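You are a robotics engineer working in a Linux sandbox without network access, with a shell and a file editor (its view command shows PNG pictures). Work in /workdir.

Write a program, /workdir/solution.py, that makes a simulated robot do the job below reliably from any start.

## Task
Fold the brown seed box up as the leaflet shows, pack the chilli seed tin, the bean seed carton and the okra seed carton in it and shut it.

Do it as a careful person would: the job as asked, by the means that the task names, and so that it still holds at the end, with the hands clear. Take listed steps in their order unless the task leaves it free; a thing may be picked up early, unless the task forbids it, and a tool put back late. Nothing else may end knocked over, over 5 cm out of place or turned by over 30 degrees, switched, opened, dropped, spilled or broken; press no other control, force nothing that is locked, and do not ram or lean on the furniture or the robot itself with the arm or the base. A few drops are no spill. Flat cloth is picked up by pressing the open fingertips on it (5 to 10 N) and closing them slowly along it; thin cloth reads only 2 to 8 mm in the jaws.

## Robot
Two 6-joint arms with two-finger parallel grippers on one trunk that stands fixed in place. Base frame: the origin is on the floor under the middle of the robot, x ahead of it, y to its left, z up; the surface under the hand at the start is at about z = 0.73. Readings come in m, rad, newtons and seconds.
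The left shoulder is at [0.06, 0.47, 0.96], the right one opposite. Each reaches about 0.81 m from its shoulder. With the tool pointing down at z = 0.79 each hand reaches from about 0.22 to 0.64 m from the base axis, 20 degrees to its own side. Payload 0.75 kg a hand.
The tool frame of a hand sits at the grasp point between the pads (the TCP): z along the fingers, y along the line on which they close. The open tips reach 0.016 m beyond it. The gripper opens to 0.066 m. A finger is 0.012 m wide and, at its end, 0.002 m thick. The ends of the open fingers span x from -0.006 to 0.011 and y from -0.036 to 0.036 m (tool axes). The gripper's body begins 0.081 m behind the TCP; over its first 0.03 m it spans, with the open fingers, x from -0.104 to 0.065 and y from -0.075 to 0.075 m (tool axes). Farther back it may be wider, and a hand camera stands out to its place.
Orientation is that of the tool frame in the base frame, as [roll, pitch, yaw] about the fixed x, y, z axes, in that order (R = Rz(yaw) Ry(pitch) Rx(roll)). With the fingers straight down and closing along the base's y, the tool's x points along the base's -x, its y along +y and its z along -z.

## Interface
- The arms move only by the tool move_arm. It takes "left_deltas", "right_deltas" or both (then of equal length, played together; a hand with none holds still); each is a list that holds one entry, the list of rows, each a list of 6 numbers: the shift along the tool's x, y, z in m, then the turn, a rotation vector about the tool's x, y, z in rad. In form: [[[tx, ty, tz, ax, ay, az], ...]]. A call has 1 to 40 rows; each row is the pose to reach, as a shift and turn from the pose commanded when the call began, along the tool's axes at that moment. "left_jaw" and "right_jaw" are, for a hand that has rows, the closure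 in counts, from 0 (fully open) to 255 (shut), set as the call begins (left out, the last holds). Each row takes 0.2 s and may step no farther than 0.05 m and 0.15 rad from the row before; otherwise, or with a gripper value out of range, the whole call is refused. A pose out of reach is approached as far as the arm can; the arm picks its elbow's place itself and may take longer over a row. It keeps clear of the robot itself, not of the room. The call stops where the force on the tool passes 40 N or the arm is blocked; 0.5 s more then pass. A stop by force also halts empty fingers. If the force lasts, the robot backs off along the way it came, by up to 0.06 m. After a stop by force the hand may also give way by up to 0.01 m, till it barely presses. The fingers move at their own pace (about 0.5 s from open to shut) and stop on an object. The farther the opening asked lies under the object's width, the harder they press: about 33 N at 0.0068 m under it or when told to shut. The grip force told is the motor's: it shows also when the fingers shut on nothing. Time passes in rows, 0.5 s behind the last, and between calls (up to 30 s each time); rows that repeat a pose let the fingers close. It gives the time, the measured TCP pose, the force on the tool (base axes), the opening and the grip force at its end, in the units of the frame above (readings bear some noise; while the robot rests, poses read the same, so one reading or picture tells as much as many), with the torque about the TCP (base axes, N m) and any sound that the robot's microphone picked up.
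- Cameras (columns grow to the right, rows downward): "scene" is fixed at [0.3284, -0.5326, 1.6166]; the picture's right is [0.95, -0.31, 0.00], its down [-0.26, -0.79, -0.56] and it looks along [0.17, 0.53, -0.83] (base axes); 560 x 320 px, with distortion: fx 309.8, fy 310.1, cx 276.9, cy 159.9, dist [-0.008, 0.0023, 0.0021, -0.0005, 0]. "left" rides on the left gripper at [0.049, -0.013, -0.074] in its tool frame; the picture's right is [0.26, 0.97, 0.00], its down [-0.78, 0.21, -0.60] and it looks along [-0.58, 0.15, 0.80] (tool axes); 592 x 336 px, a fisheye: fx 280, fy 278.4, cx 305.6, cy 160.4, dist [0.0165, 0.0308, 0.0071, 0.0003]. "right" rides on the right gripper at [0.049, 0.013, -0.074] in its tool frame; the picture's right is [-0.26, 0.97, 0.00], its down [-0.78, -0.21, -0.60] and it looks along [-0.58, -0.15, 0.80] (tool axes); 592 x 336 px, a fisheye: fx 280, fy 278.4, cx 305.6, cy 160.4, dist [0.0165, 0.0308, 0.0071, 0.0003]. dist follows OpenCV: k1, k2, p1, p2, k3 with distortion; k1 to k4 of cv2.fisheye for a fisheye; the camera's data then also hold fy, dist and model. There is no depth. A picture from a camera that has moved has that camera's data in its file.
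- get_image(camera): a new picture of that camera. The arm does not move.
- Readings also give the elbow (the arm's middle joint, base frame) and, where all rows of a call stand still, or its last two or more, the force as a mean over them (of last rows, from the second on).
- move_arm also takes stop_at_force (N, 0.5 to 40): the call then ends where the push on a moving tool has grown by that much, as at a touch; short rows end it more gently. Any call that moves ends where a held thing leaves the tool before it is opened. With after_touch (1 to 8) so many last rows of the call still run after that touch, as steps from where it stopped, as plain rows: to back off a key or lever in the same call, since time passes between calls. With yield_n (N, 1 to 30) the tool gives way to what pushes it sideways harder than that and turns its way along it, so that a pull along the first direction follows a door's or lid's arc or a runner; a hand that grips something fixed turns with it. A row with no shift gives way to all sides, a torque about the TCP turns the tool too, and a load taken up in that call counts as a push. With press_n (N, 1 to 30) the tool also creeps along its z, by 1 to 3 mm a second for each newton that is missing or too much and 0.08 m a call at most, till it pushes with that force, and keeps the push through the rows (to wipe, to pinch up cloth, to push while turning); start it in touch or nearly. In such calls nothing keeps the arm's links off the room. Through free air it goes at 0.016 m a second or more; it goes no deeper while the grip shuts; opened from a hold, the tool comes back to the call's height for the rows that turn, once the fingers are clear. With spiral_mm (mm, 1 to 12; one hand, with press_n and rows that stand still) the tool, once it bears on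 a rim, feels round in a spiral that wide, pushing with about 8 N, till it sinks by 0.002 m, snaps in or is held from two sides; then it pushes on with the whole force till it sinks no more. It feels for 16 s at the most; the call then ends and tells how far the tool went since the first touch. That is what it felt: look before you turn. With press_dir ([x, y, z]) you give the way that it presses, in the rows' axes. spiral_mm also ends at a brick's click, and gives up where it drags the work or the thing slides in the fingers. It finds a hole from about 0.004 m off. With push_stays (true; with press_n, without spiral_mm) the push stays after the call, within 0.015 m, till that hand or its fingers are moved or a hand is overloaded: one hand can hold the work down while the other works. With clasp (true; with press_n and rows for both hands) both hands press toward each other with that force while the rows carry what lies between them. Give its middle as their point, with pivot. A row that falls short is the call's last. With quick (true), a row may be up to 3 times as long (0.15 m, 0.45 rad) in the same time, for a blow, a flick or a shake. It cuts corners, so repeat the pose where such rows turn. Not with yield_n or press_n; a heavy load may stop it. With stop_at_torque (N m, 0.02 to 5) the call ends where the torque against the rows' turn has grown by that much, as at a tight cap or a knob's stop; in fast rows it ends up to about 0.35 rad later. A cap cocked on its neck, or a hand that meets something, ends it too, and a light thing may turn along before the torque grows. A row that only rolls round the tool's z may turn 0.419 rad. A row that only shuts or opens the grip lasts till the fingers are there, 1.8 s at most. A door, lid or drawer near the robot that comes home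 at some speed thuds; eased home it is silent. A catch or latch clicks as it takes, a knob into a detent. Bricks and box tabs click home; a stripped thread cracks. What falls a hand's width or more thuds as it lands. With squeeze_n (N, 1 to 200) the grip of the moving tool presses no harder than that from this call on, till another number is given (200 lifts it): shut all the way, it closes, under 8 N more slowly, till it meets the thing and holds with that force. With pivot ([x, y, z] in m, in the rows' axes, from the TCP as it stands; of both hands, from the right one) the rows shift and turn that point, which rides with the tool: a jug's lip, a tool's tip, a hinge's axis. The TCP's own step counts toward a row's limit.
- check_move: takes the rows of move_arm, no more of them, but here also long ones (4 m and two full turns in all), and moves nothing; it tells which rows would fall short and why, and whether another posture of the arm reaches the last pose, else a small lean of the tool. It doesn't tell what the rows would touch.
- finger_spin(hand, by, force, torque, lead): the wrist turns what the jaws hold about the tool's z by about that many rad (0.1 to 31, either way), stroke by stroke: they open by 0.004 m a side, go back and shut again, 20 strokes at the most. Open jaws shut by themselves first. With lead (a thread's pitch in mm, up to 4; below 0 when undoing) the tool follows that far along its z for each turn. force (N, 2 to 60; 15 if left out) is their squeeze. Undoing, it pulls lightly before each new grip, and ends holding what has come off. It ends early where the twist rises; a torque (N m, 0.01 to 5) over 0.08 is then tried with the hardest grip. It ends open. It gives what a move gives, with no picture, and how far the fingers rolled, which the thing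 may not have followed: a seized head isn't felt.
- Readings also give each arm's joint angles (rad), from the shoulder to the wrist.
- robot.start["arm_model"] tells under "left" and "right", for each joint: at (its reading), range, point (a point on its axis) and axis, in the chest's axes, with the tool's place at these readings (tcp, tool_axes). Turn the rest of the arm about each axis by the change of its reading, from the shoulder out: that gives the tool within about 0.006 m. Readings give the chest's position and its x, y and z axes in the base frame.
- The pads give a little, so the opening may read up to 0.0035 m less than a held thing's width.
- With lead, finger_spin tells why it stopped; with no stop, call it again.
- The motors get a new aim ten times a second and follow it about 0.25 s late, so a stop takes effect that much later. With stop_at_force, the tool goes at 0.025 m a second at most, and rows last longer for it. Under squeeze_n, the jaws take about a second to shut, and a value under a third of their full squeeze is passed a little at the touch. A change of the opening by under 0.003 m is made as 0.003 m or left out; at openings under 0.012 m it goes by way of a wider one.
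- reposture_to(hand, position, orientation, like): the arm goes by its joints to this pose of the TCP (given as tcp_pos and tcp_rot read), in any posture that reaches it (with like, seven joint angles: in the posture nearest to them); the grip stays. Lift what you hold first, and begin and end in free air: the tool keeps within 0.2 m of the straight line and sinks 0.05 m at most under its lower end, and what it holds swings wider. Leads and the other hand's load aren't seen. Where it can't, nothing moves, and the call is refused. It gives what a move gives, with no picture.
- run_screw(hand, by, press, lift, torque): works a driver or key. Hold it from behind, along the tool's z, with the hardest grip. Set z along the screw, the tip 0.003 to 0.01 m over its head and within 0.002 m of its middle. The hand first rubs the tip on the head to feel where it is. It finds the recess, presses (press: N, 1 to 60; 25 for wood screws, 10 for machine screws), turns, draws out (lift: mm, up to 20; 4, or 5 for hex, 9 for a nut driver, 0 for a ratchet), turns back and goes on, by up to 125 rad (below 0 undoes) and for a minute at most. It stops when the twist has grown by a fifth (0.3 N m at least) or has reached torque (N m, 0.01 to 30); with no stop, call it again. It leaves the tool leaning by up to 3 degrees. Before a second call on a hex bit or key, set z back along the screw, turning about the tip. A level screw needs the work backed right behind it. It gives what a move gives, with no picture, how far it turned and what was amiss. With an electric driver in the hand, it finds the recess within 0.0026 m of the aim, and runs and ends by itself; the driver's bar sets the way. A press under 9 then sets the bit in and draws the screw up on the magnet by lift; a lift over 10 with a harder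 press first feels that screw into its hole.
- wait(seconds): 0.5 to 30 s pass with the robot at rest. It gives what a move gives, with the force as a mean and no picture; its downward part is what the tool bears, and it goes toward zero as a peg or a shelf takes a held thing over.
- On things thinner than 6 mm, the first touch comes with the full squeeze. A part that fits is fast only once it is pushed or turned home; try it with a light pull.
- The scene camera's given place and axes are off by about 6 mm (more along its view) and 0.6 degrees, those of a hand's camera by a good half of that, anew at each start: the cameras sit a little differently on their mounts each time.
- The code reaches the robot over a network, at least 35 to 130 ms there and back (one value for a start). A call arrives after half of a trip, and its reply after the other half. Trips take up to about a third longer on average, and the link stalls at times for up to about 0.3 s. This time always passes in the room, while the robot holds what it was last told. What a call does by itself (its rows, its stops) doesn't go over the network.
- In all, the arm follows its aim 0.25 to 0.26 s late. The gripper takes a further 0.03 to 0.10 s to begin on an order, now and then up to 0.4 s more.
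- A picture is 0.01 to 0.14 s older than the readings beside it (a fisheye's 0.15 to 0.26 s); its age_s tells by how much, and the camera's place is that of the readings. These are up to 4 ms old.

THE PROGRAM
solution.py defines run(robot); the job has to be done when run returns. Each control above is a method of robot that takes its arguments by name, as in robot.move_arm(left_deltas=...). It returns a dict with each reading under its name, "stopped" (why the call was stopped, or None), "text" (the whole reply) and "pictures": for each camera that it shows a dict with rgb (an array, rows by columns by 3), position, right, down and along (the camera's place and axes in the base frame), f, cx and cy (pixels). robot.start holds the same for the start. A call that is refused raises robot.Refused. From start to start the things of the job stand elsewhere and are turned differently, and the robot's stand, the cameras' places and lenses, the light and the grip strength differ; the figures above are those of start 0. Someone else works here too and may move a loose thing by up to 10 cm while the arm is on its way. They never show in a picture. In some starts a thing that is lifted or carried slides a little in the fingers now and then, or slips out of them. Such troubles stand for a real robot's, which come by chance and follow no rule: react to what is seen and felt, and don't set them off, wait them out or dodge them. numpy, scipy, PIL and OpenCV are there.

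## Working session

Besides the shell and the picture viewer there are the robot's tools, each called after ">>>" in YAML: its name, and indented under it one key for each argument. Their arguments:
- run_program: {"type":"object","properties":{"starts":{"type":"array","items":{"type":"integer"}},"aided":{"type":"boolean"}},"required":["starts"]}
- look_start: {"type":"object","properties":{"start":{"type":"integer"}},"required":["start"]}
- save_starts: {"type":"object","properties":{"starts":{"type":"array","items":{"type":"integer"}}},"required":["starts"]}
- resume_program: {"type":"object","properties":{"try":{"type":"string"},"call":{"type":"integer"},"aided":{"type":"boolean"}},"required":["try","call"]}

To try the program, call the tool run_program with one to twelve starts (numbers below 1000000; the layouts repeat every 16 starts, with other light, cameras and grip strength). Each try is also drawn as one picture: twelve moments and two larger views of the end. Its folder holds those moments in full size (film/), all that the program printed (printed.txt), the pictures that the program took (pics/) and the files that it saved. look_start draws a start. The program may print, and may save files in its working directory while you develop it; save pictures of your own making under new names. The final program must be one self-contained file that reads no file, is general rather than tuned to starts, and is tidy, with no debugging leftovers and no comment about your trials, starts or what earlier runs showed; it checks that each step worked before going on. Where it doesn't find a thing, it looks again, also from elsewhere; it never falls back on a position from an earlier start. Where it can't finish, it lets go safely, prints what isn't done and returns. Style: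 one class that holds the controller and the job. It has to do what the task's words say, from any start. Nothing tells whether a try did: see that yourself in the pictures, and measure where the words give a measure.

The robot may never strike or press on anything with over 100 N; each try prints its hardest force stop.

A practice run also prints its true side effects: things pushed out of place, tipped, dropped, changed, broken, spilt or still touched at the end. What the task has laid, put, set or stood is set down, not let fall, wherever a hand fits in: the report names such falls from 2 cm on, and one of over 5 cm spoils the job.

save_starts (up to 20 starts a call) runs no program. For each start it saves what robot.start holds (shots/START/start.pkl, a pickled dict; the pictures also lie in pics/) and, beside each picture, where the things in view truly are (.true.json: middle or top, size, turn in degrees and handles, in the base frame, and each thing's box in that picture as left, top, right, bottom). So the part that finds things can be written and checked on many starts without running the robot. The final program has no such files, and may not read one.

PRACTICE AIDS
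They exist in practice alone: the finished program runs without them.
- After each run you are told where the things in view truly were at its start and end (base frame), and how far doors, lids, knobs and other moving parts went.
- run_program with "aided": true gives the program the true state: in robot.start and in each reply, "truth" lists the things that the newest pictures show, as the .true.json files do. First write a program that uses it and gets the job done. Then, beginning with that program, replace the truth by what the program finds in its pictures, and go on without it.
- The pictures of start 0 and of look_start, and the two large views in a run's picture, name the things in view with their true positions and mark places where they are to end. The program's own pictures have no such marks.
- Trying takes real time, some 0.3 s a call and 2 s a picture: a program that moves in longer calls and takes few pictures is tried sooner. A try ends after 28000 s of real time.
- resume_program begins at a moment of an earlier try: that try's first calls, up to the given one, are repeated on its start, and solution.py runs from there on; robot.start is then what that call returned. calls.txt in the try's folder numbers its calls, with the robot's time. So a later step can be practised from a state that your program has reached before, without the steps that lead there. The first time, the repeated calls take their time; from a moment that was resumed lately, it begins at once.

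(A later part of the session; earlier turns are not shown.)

```bash
cd /workdir && cat old/e7.py; echo ------; cat old/e13.py; echo -----; cat old/e17.py; echo ----; cat ctl1.py; ls old runs | head -120
```

```text
def exp(b):
    b.boxtruth()
    both(b,lambda s:PO(b,s,(100,100,110),30),0); both(b,lambda s:PO(b,s,(100,0,100),30),0,free=True,hold=1)
    for s in H:
        h=H[s]; Q=lambda z,F=0:PO(b,-s,(-10,0,z),27,0,F,10); P=lambda x,z,F=0,t=40:PO(b,s,(x,0,z),t,30,F)
        b.mv(**{h:[P(150,75),P(146,12)],H[-s]:[Q(75),Q(15)]},jaw={h:30,H[-s]:0},free=True,hold=1)
        b.mv(**{h:[P(146,3),P(146,0,1)],H[-s]:[Q(3),Q(3,16)]},n=2); b.pic(h)
        A=lambda a,r=36:P(91.5+r*cd(a)+4*sd(a),r*sd(a),Ry(-a)@V(0,0,5*(a/90)**.7))
        go(b,s,[P(136,0),P(135,5),A(20,42),A(35,40),A(50,38)]+[A(a) for a in(65,80,95,110)],n=2); b.st('110',h,H[-s])
        b.mv(**{h:[P(110,34),P(125,45),P(140,75)],H[-s]:[Q(3),Q(8),Q(75)]},n=2); b.say(**{h[0]+'s':55}); b.st('rest'); b.boxtruth()
    both(b,lambda s:[PO(b,s,(140,0,75),30),PO(b,s,(135,0,25),30)],0,free=True,hold=1)
    b.keep('a')
    arc=lambda s:[PO(b,s,(91.5+36*cd(a)+4*sd(a),0,1.5+36*sd(a)-3*cd(a)),30,0,Ry(-a)@V(0,0,6*(a-45)/90)) for a in range(45,136,10)]
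    for T in (0,5,10,20,30,60):
        both(b,arc,hold=1); b.st('in','right')
        if T: wait(b,T); b.st(f' {T}s','left')
        both(b,lambda s:arc(s)[::-1],hold=1); b.st('  rest')
    both(b,lambda s:PO(b,s,(135,0,80),30),60); b.pic('left','right'); b.st('end')
    b.keep('b')
------
def exp(b):
    b.boxtruth()
    both(b,lambda s:[PO(b,s,(135,0,75),25),PO(b,s,(115,0,36),25)],0,free=True,hold=1)
    P=lambda s,a,N:PO(b,s,(91.5+36*cd(a)+4*sd(a),0,1.5+36*sd(a)-2.5*cd(a)),25,0,Ry(-a)@V(0,0,N))
    for A,N in ((145,9),(155,13),(165,18)):
        both(b,lambda s:[P(s,a,np.interp(a,[80,130,A],[0,6,N])) for a in range(80,A+1,5)],hold=1); b.st('in','right')
        wait(b,6); b.st(f' w','left')
        both(b,lambda s:[P(s,a,0) for a in range(A-10,69,-10)],hold=1); b.st('  rest')
        if 'DRY' not in globals() and b.TR['left side']['now']>89: break
    both(b,lambda s:PO(b,s,(135,0,80),30),60); b.pic('left','right'); b.st('end')
    b.keep('b')
-----
def exp(b):
    b.pic('left'); b.boxtruth(); h='left'; s=-1; b.strict=0
    wait(b,1); b.st('w',h)
    p,R,_=b.aim[h]; ax=b.B[1][:,0]
    for l in (-8,-16,-24,0):
        go(b,s,(p,rv(ax*np.radians(l))@R),n=5,hold=1); b.st(f'l{l}',h)
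    Q=lambda z,F=0:PO(b,1,(62,-66,z),28,0,F)
    go(b,1,[PO(b,1,(48,20,80),20),PO(b,1,(80,0,80),28),Q(80),Q(62)],free=('right',),hold=1)
    for F in (0,5,10,15,20,25):
        go(b,1,Q(52,F),n=4); b.st(f'F{F}','right')
    go(b,s,(p,R),30,n=4); b.pic(h); b.st('open',h)
    go(b,1,[Q(52),Q(90)],n=4); b.st('rel',h)
    go(b,s,(p+V(0,0,.09),R),60,n=4); b.pic(h,'right'); b.st('up',h); b.keep('a')
----
TIP=np.array([0.0027,0,0.0165])
def sd(a): return np.sin(np.radians(a))
def cd(a): return np.cos(np.radians(a))
def rv(v): return Rot.from_rotvec(v).as_matrix()
def lg(R): return Rot.from_matrix(R).as_rotvec()
class Ctl(Base):
    PLAY=np.array([2.6,20.5,7,3.3,3.1,3.3])*1e-3
    KP=np.array([150,265,227,78,37,10.])
    def __init__(s,robot,st=14):
        Base.__init__(s,robot)
        s.K={h:Kin(ARMS[h]) for h in s.cmd}
        s.cal={h:np.array(CAL[st,h]) for h in s.cmd}
        s.q={h:s.qm(h) for h in s.cmd}; s.dir={h:np.zeros(6) for h in s.cmd}
        s.aim={h:s.tip(h)+(np.zeros(3),) for h in s.cmd}; s.cnt={h:0 for h in s.cmd}; s.n0=0
    def keep(s,name):
        print('KEEP',name,s.n0+len(s.r.log))
        pickle.dump({k:v for k,v in s.__dict__.items() if k not in('r','K','last')}|dict(n0=s.n0+len(s.r.log)),open(f'keep_{name}.pkl','wb'))
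    def qm(s,h): return s.K[h].ik(*s.pose(h),q6(s.last,h))[0]
    def ftrue(s,h,q):
        c=s.cal[h];K=s.K[h];p,R=K.fk(q+c[:6]);Q=rv(c[15:]);return K.pt[1]+c[12:15]+Q@(p+R@TIP-K.pt[1]),Q@R
    def itrue(s,h,p,R,q):
        c=s.cal[h];K=s.K[h];Q=rv(c[15:]).T;q,ok=K.ik(K.pt[1]+Q@(p-R@TIP-K.pt[1]-c[12:15]),Q@R,q+c[:6]);return q-c[:6],ok
    def tip(s,h): return s.ftrue(h,s.qm(h))
    def force(s,h,off=0):
        t,R,J,_=s.K[h].fk(s.qm(h),True); tau=J.T@np.r_[s.last[h+'_contact_force'],s.last[h+'_torque']]
        A=(J[:3]+np.cross(J[3:].T,R@(TIP+off)).T).T; w=1/(s.PLAY*s.KP+0.08)
        return np.linalg.lstsq(A*w[:,None],tau*w,rcond=None)[0]
    def comp(s,h,p,R,F):
        K=s.K[h]; q,ok=s.itrue(h,p,R,s.q[h])
        if not ok: raise RuntimeError(f'reach {h} {p} {q}')
        s.sing=min(getattr(s,'sing',9),abs(q[4]))
        s.dir[h]=np.clip(s.dir[h]+(q-s.q[h])/0.002,-1,1); s.q[h]=q
        t,_,J,P=K.fk(q,True)
        M=[(1,(P[1]+P[2])/2,0.8),(2,(P[2]+P[4])/2,0.74),(5,(P[4]+t)/2,0.75)]
        g=np.array([sum(m*np.cross(c-P[j],[0,0,-9.81])@J[3:,j] for k,c,m in M if k>=j) for j in range(6)])
        return K.fk(q+s.dir[h]*s.PLAY-g*[0,3.4e-3,2.2e-3,0,0,0]+J[:3].T@F/s.KP)
    def play(s,paths,jaw={},free=(),**kw):
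        n=len(next(iter(paths.values())))
        P={h:[s.comp(h,*x) for x in v] for h,v in paths.items()}
        if 'DRY' in globals(): s.r._r.dry(s,paths,jaw)
        for i in range(0,n,40):
            s.rows({h:v[i:i+40] for h,v in P.items()},{h:np.clip(round(255*(1-w/66)),0,255) for h,w in jaw.items()},**kw)
            x=[l for l in s.last['text'].split('\n') if not l.startswith(('left_','right_','chest','time','truth','stops so far'))and 'allow' not in l]
            if x: print('NOTE',[l[:200] for l in x]); s.cnt={h:0 for h in s.cmd}; free=()
            if any('sound' not in l and 'heard' not in l and 'click' not in l for l in x) and getattr(s,'strict',1): s.st('abort','left','right'); s.pic('left','right'); raise SystemError
        if s.sing<0.15: print('sing',round(s.sing,2))
        s.sing=9
        for h,v in paths.items():
            s.aim[h]=v[-1]
            if free is True or h in free:
                s.cnt[h]+=1; K=s.K[h]; g=max(0.3,1/s.cnt[h]); a,A=K.fk(s.q[h]); m,M=s.pose(h)
                s.cmd[h]=(s.cmd[h][0]+g*(m-a),rv(g*lg(M@A.T))@s.cmd[h][1])
    def full(s,t,prev):
        t=t if isinstance(t,tuple) else (t,)
        F=t[2] if len(t)>2 else 0
        return np.array(t[0],float),prev[1] if len(t)<2 or t[1] is None else t[1],np.array([0,0,-F]) if np.isscalar(F) else np.array(F)
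    def mv(s,step=0.025,ang=0.09,jaw={},n=1,hold=0,free=(),kw={},**T):
        T={h:t if isinstance(t,list) else [t] for h,t in T.items()}; P={h:[] for h in T}; cur=dict(s.aim)
        for k in range(max(map(len,T.values()))):
            nx={h:s.full(t[k],cur[h]) if k<len(t) else cur[h] for h,t in T.items()}
            m=max([n]+[int(np.ceil(max(np.linalg.norm(nx[h][0]-cur[h][0])/step,np.linalg.norm(lg(cur[h][1].T@nx[h][1]))/ang))) for h in T])
            for h in T:
                (p0,R0,F0),(p,R,F)=cur[h],nx[h]; v=lg(R0.T@R)
                P[h]+=[(p0+(p-p0)*t,R0@rv(v*t),F0+(F-F0)*t) for t in np.arange(1,m+1)/m]; cur[h]=nx[h]
        s.play({h:v+v[-1:]*hold for h,v in P.items()},jaw,free,**kw)
    def mvq(s,jaw={},hold=1,**T):
        n=1; Q={}
        for h,t in T.items():
            best=None
            for r in (-2,0,2):
                q,ok=s.itrue(h,t[0],t[1],np.array([.8,.5,1.3,0,1.2,r]))
                if ok and q[4]>0 and (best is None or abs(q[5]-s.q[h][5])<abs(best[5]-s.q[h][5])): best=q
            if best is None: raise RuntimeError(f'reach {h} {t[0]} {q}')
            q=Q[h]=best
            while True:
                P=[s.K[h].fk(s.q[h]+(q-s.q[h])*t) for t in np.arange(n+1)/n]
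                if all(np.linalg.norm(a[0]-c[0])<0.028 and Rot.from_matrix(a[1].T@c[1]).magnitude()<0.1 for a,c in zip(P,P[1:])): break
                n+=1+n//5
        s.play({h:[s.ftrue(h,s.q[h]+(q-s.q[h])*t)+(np.zeros(3),) for t in list(np.arange(1,n+1)/n)+[1]*hold] for h,q in Q.items()},jaw,True)
    def tr(s):
        s.TR=getattr(s,'TR',{})|{t['name'].replace('brown seed box','').strip():t for t in s.last.get('truth',[])}; return s.TR
    def say(s,**a):
        if 'DRY' in globals(): s.r._r.set(a)
    def st(s,tag,*hs):
        if 'DRY' in globals(): return print('--',tag)
        T=s.tr()
        if 'wall top' in T and 'inner wall' in T:
            d=(np.array(T['inner wall']['handles'][0])-T['inner wall']['pivot'])@s.B[1]; T['wall top']=dict(T['wall top'],now=(np.degrees(np.arctan2(d[2],-d[1]))+45)%360-45-T['inner wall']['now']-T['front wall']['now'])
        o=f'{tag} #{s.n0+len(s.r.log)}'; f=lambda v,d=0:','.join(f'{x:.{d}f}' for x in v)
        for h in hs:
            p=s.tip(h)[0]; o+=f" | {h[0]} {f((p-s.B[0])@s.B[1]*1e3,1)} e {f((p-s.aim[h][0])@s.B[1]*1e3)} F {f(np.array(s.last[h+'_contact_force'])@s.B[1])} w{s.last[h+'_gripper_width']*1e3:.1f}"
        if '' in T: o+=f" | box {f((np.array(T['']['centre'])-s.B[0])@s.B[1]*1e3)} y{T['']['yaw']:.0f} t{T['']['tilt']:.0f}"
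        o+=' '+' '.join(f"{''.join(w[0] for w in n.split())}={t['now']:.0f}" for n,t in sorted(T.items()) if abs(t.get('now',0)-s.__dict__.setdefault('shown',{}).get(n,0))>1.2 and not s.shown.update({n:t['now']}))
        print(o)
    def boxtruth(s):
        t=s.tr()['']; s.B=(np.array([*t['centre'][:2],0.73]),Rz(t['yaw']))
    def W(s,x,y,z): return s.B[0]+s.B[1]@np.array([x,y,z])*1e-3
    def O(s,z,x): return s.B[1]@frame(z,x)
    def pic(s,*cs):
        for c in cs: r=s.r.get_image(camera=c)
        if 'truth' in r: s.last=dict(s.last,truth=r['truth'])
def run(robot):
    robot=Log(robot); b=Ctl(robot)
    if 'KEPT' in globals(): b.__dict__.update(pickle.loads(KEPT))
    import sys,traceback
    o=sys.stdout; sys.stdout=open('out.txt','w')
    try: exp(b)
    except Exception: traceback.print_exc(file=sys.stdout,limit=4)
    finally: sys.stdout.close(); sys.stdout=o; robot.save()
old:
an1.py
an2.py
an3.py
an4.py
an5.py
an6.py
ctl0.py
ctl1.py
d.sh
dry.py
e1.py
e10.py
e11.py
e12.py
e13.py
e14.py
e15.py
e16.py
e17.py
e18.py
e19.py
e2.py
e20.py
e21.py
e3.py
e4.py
e5.py
e6.py
e7.py
e8.py
e9.py
geo.py
h1.py
lg.py
mk.sh
tr.py

runs:
002_start14
003_start0
004_start14
005_start12
005_start6
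006_start14
007_start11
007_start12
007_start14
008_start14
009_start14
010_start14
011_start14
012_start14
013_start14
014_start14
015_start14
016_start14
017_start14
018_start14
019_start14
020_start14
021_start14
022_start14
023_start14
024_start14
025_start14
026_start14
027_start14
028_start14
029_start14
030_start14
031_start14
032_start14
033_start14
034_start14
035_start14
036_start14
037_start14
038_start14
039_start14
040_start14
041_start14
042_start14
043_start14
044_start14
045_start14
046_start14
047_start14
048_start14
049_start14
050_start14
051_start14
052_start14
053_start14
054_start14
055_start14
056_start14
057_start14
058_start114
058_start131
058_start148
058_start166
058_start183
058_start193
```

```bash
cd /workdir && cat old/dry.py; echo -----; cat geo.py; echo ----; for f in 18 19 20 21; do echo "## e$f"; cat old/e$f.py; done; cat old/d.sh; cat t4.py; cat mont.py
```

```text
"""dry run of solution.py: reach, singularity, contacts.  usage: dry.py run_dir call"""
import sys,pickle,os,numpy as np
from scipy.spatial import cKDTree
G={'DRY':1}; exec(open('solution.py').read(),G); Rot=G['Rot']
L=pickle.load(open(sys.argv[1]+'/log.pkl','rb')); k=int(sys.argv[2]) if len(sys.argv)>2 else len(L['log'])
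st=dict(L['start']); TR={t['name']:t for t in st['truth']}
for n,a,o in L['log'][:k]: st.update(o); TR.update({t['name']:t for t in o.get('truth',[])})
st['truth']=list(TR.values()); st['text']='time'; st['stopped']=None
short=lambda n:''.join(w[0] for w in n.replace('brown seed box','').split())
class R:
    o=st; start=st; Refused=Exception; w={'left':round(st['left_gripper_width']*1e3),'right':round(st['right_gripper_width']*1e3)}
    def set(s,a):
        for n,t in TR.items():
            if short(n) in a: t['now']=a[short(n)]
    def dry(s,b,paths,jaw):
        s.b=b; s.w.update(jaw); T=G['frames']({n.replace('brown seed box ',''):t.get('now',0) for n,t in TR.items()}); hit={h:set() for h in paths}; gap=999
        for i in range(len(next(iter(paths.values())))):
            X={}
            for h in s.w:
                p,Q,_=paths[h][i] if h in paths else b.aim[h]; p=(p-b.B[0])@b.B[1]*1e3; Q=b.B[1].T@Q
                if h in paths: hit[h]|=G['touches'](T,p,Q,s.w[h])
                X[h]=p+np.vstack(list(G['gripper'](s.w[h]).values()))[::3]@Q.T
                W=b.B[0]+X[h]@b.B[1].T*1e-3
                if h in paths and ((W[:,0]<0.182)&(W[:,2]<0.822)).any(): hit[h].add('BODY')
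            gap=min(gap,cKDTree(X['left']).query(X['right'],distance_upper_bound=30)[0].min())
        o=' '.join(f'{h[0]}[{" ".join(sorted(v))}]' for h,v in hit.items() if v)+(f' GAP {gap:.0f}' if gap<30 else '')
        if o: print('    ',o)
    def move_arm(s,**a):
        o=dict(st)
        for h in s.w:
            q=s.b.q[h]; p,Q=s.b.K[h].fk(q); o[h+'_tcp_pos']=p; o[h+'_tcp_rot']=Rot.from_matrix(Q).as_euler('xyz'); o[h+'_joint angles']=np.insert(q,2,0); o[h+'_gripper_width']=s.w[h]*1e-3
        s.o=o; return o
    def wait(s,**a): return s.o
    def get_image(s,**a): return {}
    def check_move(s,**a): return {'text':''}
os.makedirs('/tmp/dry',exist_ok=True); os.chdir('/tmp/dry'); G['run'](R()); print(open('out.txt').read())
-----
def _rect(x,y0,y1): return [(-x,y0),(x,y0),(x,y1),(-x,y1)]
PAN={'base':(None,None,None,_rect(91.5,-71.5,71.5)),
 'front wall':('base',(0,-71.5),(-1,0),_rect(89,-119.5,-71.5)),
 'wall top':('front wall',(0,-119.5),(-1,0),_rect(88.2,-126.5,-119.5)),
 'inner wall':('wall top',(0,-126.5),(-1,0),_rect(88.2,-171,-126.5)),
 'back wall':('base',(0,71.5),(1,0),_rect(89,71.5,119.5)),
 'lid':('back wall',(0,119.5),(1,0),_rect(87,119.5,252.5)),
 'lid flap':('lid',(0,252.5),(1,0),[(-82,252.5),(82,252.5),(70.5,292.5),(-70.5,292.5)])}
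for _s,_n in((1,'right '),(-1,'left ')):
    _m=lambda P:[(x*_s,y) for x,y in P][::_s]
    PAN[_n+'side']=('base',(91.5*_s,0),(0,-_s),_m([(91.5,-68),(138.7,-68),(138.7,68),(91.5,68)]))
    PAN[_n+'front ear']=(_n+'side',(0,-68),(-1,0),_m([(94,-126.7),(127.5,-126.7),(138.7,-106.5),(138.7,-68),(94,-68)]))
    PAN[_n+'back ear']=(_n+'side',(0,68),(1,0),_m([(94,68),(138.7,68),(138.7,103),(127.5,124.6),(94,124.6)]))
    PAN[_n+'lid wing']=('lid',(87*_s,0),(0,-_s),_m([(87,126),(96,126.5),(106,135),(115.6,147.5),(126.3,170),(126.3,231),(87,246.5)]))
def frames(ang):
    T={'base':(np.eye(3),np.zeros(3))}
    for n,(par,c,ax,_) in PAN.items():
        if par:
            R,t=T[par]; Q=Rot.from_rotvec(np.r_[ax,0]*np.radians(ang.get(n,0))).as_matrix(); c=np.r_[c,1.5]
            T[n]=(R@Q,t+R@(c-Q@c))
    return T
def _box(x,y,d,st=6):
    g=np.stack(np.meshgrid(*[np.linspace(a,b,max(2,int(abs(b-a)/st)+1)) for a,b in(x,y,d)],indexing='ij'),-1).reshape(-1,3); return g*[1,1,-1]
def gripper(w):
    G={'rail':_box((-28,22),(-62,62),(97,127),4),'mount':_box((-28,22),(-42-w/2,42+w/2),(82,100),4),'cam':_box((20,62),(-25,25),(78,127),4),'dummy':_box((-107,-25),(-25,25),(97,127),4),'wrist':_box((-35,30),(-35,35),(127,240),10)}
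    for s in(1,-1):
        G['f+' if s>0 else 'f-']=np.array([(x,s*(w/2+y),-d) for d in np.arange(0,97,2.5) for x in np.linspace(-4.9-.344*min(d,62),4.9+.213*min(d,70),2+int(d/10)) for y in(.09*min(d,60),2.5+.39*min(d,60))])
    return G
def touches(T,p,R,w,m=1.0):
    out=set()
    for g,P in gripper(w).items():
        X=p+P@R.T
        if X[:,2].min()<(-3 if g[0]=='f' else 22): out.add(f'{g}:z')
        for n,(Q,t) in T.items():
            L=(X-t)@Q; L=L[np.abs(L[:,2]-1.5)<1.5+m]
            if len(L):
                A=np.array(PAN[n][3]);D=np.roll(A,-1,0)-A;D/=np.linalg.norm(D,axis=1)[:,None]
                if (((L[:,None,1]-A[:,1])*D[:,0]-(L[:,None,0]-A[:,0])*D[:,1])>-m).all(1).any(): out.add(g+':'+''.join(x[0] for x in n.split()))
    return out
import functools
gripper=functools.lru_cache(None)(gripper)
----
## e18
def exp(b):
    b.strict=1; b.boxtruth()
    float_lid(b,(.345,.05,-108),42); b.keep("float"); flap(b); b.pic('right'); b.keep('flap')
    wing(b,1); wing(b,-1); park(b,60); b.pic('scene','left'); b.keep('wings')
## e19
def exp(b):
    b.strict=1; b.boxtruth(); s=1;h='right'
    flap(b,A=100); wing(b,1,160); wing(b,-1,160); b.keep('over'); redrag(b,(.365,.04,-108)); K,Q=back_up(b,A=84)
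    go(b,s,[K(a,15,68,-4) for a in range(80,39,-10)]+[K(45,15,130,-4)]); b.say(bw=41,l=17)
    go(b,-s,[Q(3),Q(8),Q(90)],n=2); b.st('rest'); b.pic('scene','left'); b.boxtruth(); b.keep('rest'); shut(b)
## e20
def exp(b):
    b.boxtruth(); b.pic('scene'); redrag(b,(.36,.02,-102)); b.mvq(left=PO(b,-1,(220,0,130),15)[:2])
    b.TR.update({'okra seed carton':dict(centre=[.45,-.311],yaw=-93),'bean seed carton':dict(centre=[.352,-.334],yaw=-68),'chilli seed tin':dict(centre=[.395,.308],yaw=0)})
    pack(b,'okra seed carton',1,(-40,-20),'y',18,40); pack(b,'bean seed carton',1,(42,0),'x',0,45); pack(b,'chilli seed tin',-1,(-28,29),'x',0,51)
    b.pic('scene'); b.boxtruth(); b.keep('packed'); shut(b,-1)
## e21
def exp(b):
    b.boxtruth(); shut2(b)
python3 dry.py $@ | sed 's/f[+-]:[a-z]* *//g; s/[lr]\[\]//g' | tr -s ' \n' ' '
from off import *
rows=[]
for d,ids in (('runs/058_start131',(0,8,6,8)),('runs/058_start166',(5,8,5,8))):
    j,view,L=load(d); r=[]
    for i,n in zip(ids,['okra seed carton']*2+['bean seed carton']*2):
        v=view(i); c=np.array(v.T[n]['centre'])*1e3-TABLE; u=project(j.arms[v.s].lens,j.camera(v),c)
        ye=v.warmth-v.redness; hue=wrap(np.degrees(np.arctan2(ye,v.redness))-90)+90; it=ITEMS[n]; viv=np.hypot(v.redness,ye)*(hue>it.hues[0])*(hue<it.hues[1])
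        cr=lambda im:cv2.resize(cv2.getRectSubPix(im,(90,70),tuple(u)),None,fx=2.4,fy=2.4)
        r.append(np.vstack([cr(v.rgb[...,::-1].copy()),cr(np.dstack([np.clip(viv*200,0,255).astype(np.uint8)]*3))]))
    rows.append(np.hstack(r))
cv2.imwrite('v/a.png',np.vstack(rows))
import sys,glob,cv2,numpy as np
def mont(files,cols=2,sc=1.0,out='v/a.png',flip=False):
    ims=[]
    for f in files:
        im=cv2.imread(f) if isinstance(f,str) else f
        if flip and isinstance(f,str) and 'scene' not in f: im=im[::-1,::-1].copy()
        im=cv2.resize(im,(int(592*sc),int(336*sc)),interpolation=cv2.INTER_CUBIC if sc>1 else cv2.INTER_AREA)
        if isinstance(f,str): cv2.putText(im,f.split('/')[-1][:-4],(5,16),0,0.55,(0,0,255),1)
        ims.append(im)
    while len(ims)%cols: ims.append(ims[0]*0)
    cv2.imwrite(out,np.vstack([np.hstack(ims[i:i+cols]) for i in range(0,len(ims),cols)]))
if __name__=='__main__':
    mont(sys.argv[3:],int(sys.argv[1]),float(sys.argv[2]),flip=True)
```

```bash
cd /workdir && for r in 036 037 038 039 040 041 042 043 044 045 046 047 048 049 050 051 052 053 054 055 056 057; do d=runs/${r}_start14; echo "## $r $(ls $d | tr '\n' ' ' | cut -c1-150)"; f=$(ls $d/*.py 2>/dev/null | head -1); [ -n "$f" ] && sed -n '/^def exp/,/^[A-Za-z]/p' $f | cut -c1-260 | grep -v KEPT | head -14; done 2>&1 | head -150; ls start0 start0/pics
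```

```text
## 036 calls.txt film film.png log.pkl out.txt pics printed.txt solution.py 
def exp(b):
    b.boxtruth()
    drag(b,1,(.37,.05,-108))
    for e in (-1,1):
        for s in H: ear(b,s,e)
    b.pic('scene','left','right'); b.keep('ears'); front_up(b); b.pic('scene','left'); b.keep('up')
    precrease(b,0); b.keep('pre'); rollover(b); b.keep('roll')
## 037 calls.txt film film.png keep_ears.pkl keep_in.pkl keep_pre.pkl keep_roll.pkl keep_up.pkl log.pkl out.txt pics printed.txt solution.py 
def exp(b):
    b.boxtruth()
    drag(b,1,(.37,.05,-108))
    for e in (-1,1):
        for s in H: ear(b,s,e)
    b.pic('scene','left','right'); b.keep('ears'); front_up(b); b.pic('scene','left'); b.keep('up')
    precrease(b,0); b.keep('pre'); rollover(b); b.keep('roll')
## 038 calls.txt film film.png keep_in.pkl keep_out.pkl log.pkl out.txt pics printed.txt solution.py 
def exp(b):
    b.boxtruth(); s=-1; h='left'
    P=lambda y,z,Fy,Fz:PO(b,s,(30,y,z),17,0,V(0,-Fy,Fz),lean=-20)
    for a in ((-52,27,5,0),(-55,29,5,2),(-58,30,5,3),(-58,28,8,0),(-58,25,9,-3),(-58,23,10,-6),(-58,22,14,-8)):
        go(b,s,P(*a),n=5); b.st(str(a),h)
        if 'click' in b.last['text']: break
    b.pic(h); b.keep('in')
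    go(b,s,[P(-55,25,0,0),PO(b,s,(30,-30,30),15,lean=-20),PO(b,s,(30,-10,80),15,lean=-20)],n=4); b.st('off',h); b.pic(h); b.keep('out')
## 039 calls.txt film film.png log.pkl out.txt pics printed.txt solution.py 
def exp(b):
    b.boxtruth(); h='left'; s=-1
    P=roll2(b,X=22)
    for l in (8,0,-10,-20,0):
        go(b,s,P(16,l),n=5,hold=1); b.st(f'l{l}',h)
    go(b,s,P(16),30,n=4); b.pic(h); b.st('open',h)
## 040 calls.txt film film.png keep_in.pkl log.pkl out.txt pics printed.txt solution.py 
def exp(b):
    b.boxtruth(); h='left'; s=-1
    P=roll2(b,X=22,wt0=52,iw0=3,wt1=95)
    for l in (8,0,-10,-20,0):
        go(b,s,P(16,l),n=5,hold=1); b.st(f'l{l}',h)
    go(b,s,P(16),30,n=4); b.pic(h); b.st('open',h)
## 041 calls.txt film film.png keep_a.pkl log.pkl out.txt pics printed.txt solution.py 
def exp(b):
    b.pic('left'); b.boxtruth(); h='left'; s=-1; b.strict=0
    wait(b,1); print(b.last['text'][:300]); b.st('w',h)
    p,R,_=b.aim[h]
    go(b,s,(p,R),30,n=4); b.pic(h); b.st('open',h)
    go(b,s,(p+V(0,0,.09),R),60,n=4); b.pic(h,'right'); b.st('up',h); b.keep('a')
## 042 calls.txt film film.png keep_a.pkl log.pkl out.txt pics printed.txt solution.py 
def exp(b):
    b.pic('left'); b.boxtruth(); h='left'; s=-1; b.strict=0
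    wait(b,1); b.st('w',h)
    p,R,_=b.aim[h]; ax=b.B[1][:,0]
    for l in (-8,-16,-24,0):
        go(b,s,(p,rv(ax*np.radians(l))@R),n=5,hold=1); b.st(f'l{l}',h)
    Q=lambda z,F=0:PO(b,1,(62,-66,z),28,0,F)
    go(b,1,[PO(b,1,(48,20,80),20),PO(b,1,(80,0,80),28),Q(80),Q(62)],free=('right',),hold=1)
    for F in (0,5,10,15,20,25):
        go(b,1,Q(52,F),n=4); b.st(f'F{F}','right')
    go(b,s,(p,R),30,n=4); b.pic(h); b.st('open',h)
    go(b,1,[Q(52),Q(90)],n=4); b.st('rel',h)
    go(b,s,(p+V(0,0,.09),R),60,n=4); b.pic(h,'right'); b.st('up',h); b.keep('a')
## 043 calls.txt film film.png keep_flap.pkl keep_float.pkl log.pkl out.txt pics printed.txt solution.py 
def exp(b):
    b.strict=1; b.pic('scene'); b.boxtruth()
    float_lid(b,(.35,.05,-108)); b.pic('right'); b.keep('float')
    flap(b); b.pic('right'); b.keep('flap')
    wing(b,1); wing(b,-1); park(b,60); b.pic('scene','left'); b.keep('wings')
## 044 calls.txt film film.png keep_flap.pkl keep_wings.pkl log.pkl out.txt pics printed.txt solution.py 
def exp(b):
    b.strict=1; b.boxtruth()
    flap(b); b.pic('right'); b.keep('flap')
    wing(b,1); wing(b,-1); park(b,60); b.pic('scene','left'); b.keep('wings')
## 045 calls.txt film film.png keep_flap.pkl keep_float.pkl keep_wings.pkl log.pkl out.txt pics printed.txt solution.py 
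def exp(b):
    b.strict=1; b.boxtruth()
    float_lid(b,(.345,.05,-108),42); b.keep("float"); flap(b); b.pic('right'); b.keep('flap')
    wing(b,1); wing(b,-1); park(b,60); b.pic('scene','left'); b.keep('wings')
## 046 calls.txt film film.png keep_over.pkl keep_up.pkl log.pkl out.txt pics printed.txt solution.py 
def exp(b):
    b.strict=1; b.boxtruth(); s=1;h='right'
    wings_over(b); b.keep('over'); K,Q=back_up(b,A=92); b.keep('up')
    go(b,s,[K(92,l,68,-2,2) for l in (15,16)]); b.st('l22',h); b.say(l=14)
    go(b,-s,[Q(3),Q(8),PO(b,-s,(50,-58,54),18,0,0,30,roll=90),PO(b,-s,(170,-70,70),10,0,0,0,roll=90)],n=2); b.st('off',h); b.boxtruth()
    for l in (30,40,50,60,70,80,90):
        go(b,s,K(92,l,68,-2,2),n=4); b.st(f'l{l}',h); b.say(l=l)
    for F in (6,12): go(b,s,K(90,90,68,-2,F),n=4); b.st(f'F{F}',h)
    b.pic('left'); b.keep('shut')
    go(b,s,[K(90,90,68,-2),K(90,90,68,-30),K(90,90,68,-100)],n=4); b.pic('left','scene'); b.st('end')
## 047 calls.txt film film.png keep_over.pkl keep_rest.pkl keep_up.pkl log.pkl out.txt pics printed.txt solution.py 
def exp(b):
    b.strict=1; b.boxtruth(); s=1;h='right'
    wing(b,1,150); wing(b,-1,150); b.keep('over'); K,Q=back_up(b,A=105); b.keep('up')
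    go(b,s,[K(a,15,68,-4) for a in range(95,44,-10)]+[K(45,15,130,-4)]); b.say(bw=50)
    go(b,-s,[Q(3),Q(8),Q(90)],n=2); b.st('rest'); b.pic('scene'); b.keep('rest')
## 048 calls.txt film film.png keep_a.pkl keep_shut.pkl log.pkl out.txt pics printed.txt solution.py 
def exp(b):
    b.strict=1; b.boxtruth(); s=1;h='right'
    O=frame([-sd(14),0,-cd(14)],[-1,0,0]); G=lambda z:MP(b,-1,V(5,-68,z),O)
    b.mvq(left=G(90)[:2],right=PO(b,1,(220,120,130),25)[:2],jaw={'left':30,'right':0}); go(b,-1,G(22),free=True,hold=1); go(b,-1,G(22),0,n=4); go(b,-1,G(27),n=2)
    b.B=(V(.365,.04,.73),Rz(-108)); go(b,-1,[G(27),G(22)],step=.01); go(b,-1,[G(22),G(45),G(90)],30,n=3); settruth(b)
    Q=lambda z,F=0:PO(b,-s,(78,-69,z),38,0,F,0)
    K=lambda bw,l,d=-2,F=0,D=0,u=100:PO(b,s,V(70,4.9,0)+lidpt(bw,l,u,d),np.interp(bw+l,[70,130],[42,22]),0,V(0,-sd(bw+l),cd(bw+l))*F-V(0,0,D),lean=np.interp(bw+l,[60,130],[-5,0]))
    b.mvq(left=Q(90)[:2],right=K(41,17,-35)[:2],jaw={'left':0}); go(b,-s,Q(62),free=True,hold=1); go(b,-s,[Q(51),Q(51,10)],n=2); b.st('held','left'); b.keep('a')
    for bw,l,F,D in ((50,20,1,0),(60,25,1.5,0),(70,30,2,1),(80,34,2,1),(90,36,2,1),(92,45,2,1),(92,55,2,1),(92,65,2,1),(91,75,2,1),(90,83,3,1),(90,90,3,2),(90,90,3,8),(90,90,3,16)):
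        go(b,s,K(bw,l,-2,F,D),n=5); b.st(f'{bw},{l}',h); b.say(bw=bw,l=l)
    b.pic('left'); b.keep('shut')
    go(b,s,[K(90,90),K(90,90,-30),K(90,90,-100)],n=4); go(b,-s,[Q(51),Q(60),PO(b,-s,(150,-30,120),38)],n=2); b.pic('left','scene'); b.st('end')
## 049 calls.txt film film.png keep_over.pkl keep_rest.pkl keep_tuck.pkl log.pkl out.txt pics printed.txt solution.py 
def exp(b):
    b.strict=1; b.boxtruth(); s=1;h='right'
    flap(b,A=100); wing(b,1,160); wing(b,-1,160); b.keep('over'); redrag(b,(.365,.04,-108)); K,Q=back_up(b,A=84)
    go(b,s,[K(a,15,68,-4) for a in range(80,39,-10)]+[K(45,15,130,-4)]); b.say(bw=41,l=17)
    go(b,-s,[Q(3),Q(8),Q(90)],n=2); b.st('rest'); b.pic('scene','left'); b.boxtruth(); b.keep('rest'); shut(b)
## 050 calls.txt film film.png keep_tuck.pkl log.pkl out.txt pics printed.txt solution.py 
def exp(b):
    b.boxtruth(); b.pic('scene'); shut(b)
## 051 calls.txt film film.png keep_end.pkl keep_tuck.pkl log.pkl out.txt pics printed.txt solution.py 
def exp(b):
    b.boxtruth(); b.pic('scene'); redrag(b,(.36,.03,-102)); shut(b,-1)
## 052 calls.txt film film.png keep_packed.pkl log.pkl out.txt pics printed.txt solution.py 
def exp(b):
    b.boxtruth(); b.pic('scene'); redrag(b,(.36,.02,-102)); b.mvq(left=PO(b,-1,(220,0,130),15)[:2])
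    b.TR.update({'okra seed carton':dict(centre=[.45,-.311],yaw=-93),'bean seed carton':dict(centre=[.352,-.334],yaw=-68),'chilli seed tin':dict(centre=[.395,.308],yaw=0)})
    pack(b,'okra seed carton',1,(-40,-20),'y',18,40); pack(b,'bean seed carton',1,(42,0),'x',0,45); pack(b,'chilli seed tin',-1,(-28,29),'x',0,51)
    b.pic('scene'); b.boxtruth(); b.keep('packed'); shut(b,-1)
## 053 calls.txt film film.png keep_placed.pkl log.pkl out.txt pics printed.txt solution.py 
def exp(b):
    b.boxtruth(); redrag(b,(.368,.03,-102)); b.pic('scene'); settruth(b); b.keep('placed'); shut(b,-1)
## 054 calls.txt film film.png keep_tuck.pkl log.pkl out.txt pics printed.txt solution.py 
def exp(b):
    b.boxtruth(); b.mvq(left=PO(b,-1,(190,0,110),20)[:2]); shut(b,-1)
## 055 calls.txt film film.png keep_end.pkl keep_in.pkl keep_tuck.pkl keep_turned.pkl log.pkl out.txt pics printed.txt solution.py 
def exp(b):
    b.boxtruth(); turn(b,(.39,.08,-182)); b.keep('turned'); shut2(b)
## 056 calls.txt film film.png keep_end.pkl keep_in.pkl keep_tuck.pkl log.pkl out.txt pics printed.txt solution.py 
def exp(b):
    b.boxtruth(); shut2(b)
## 057 calls.txt film film.png keep_end.pkl keep_in.pkl keep_tuck.pkl log.pkl out.txt pics printed.txt solution.py 
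def exp(b):
    b.boxtruth(); shut2(b)
start0:
pics

start0/pics:
000_left.json
000_left.png
000_right.json
000_right.png
000_scene.json
000_scene.png
```

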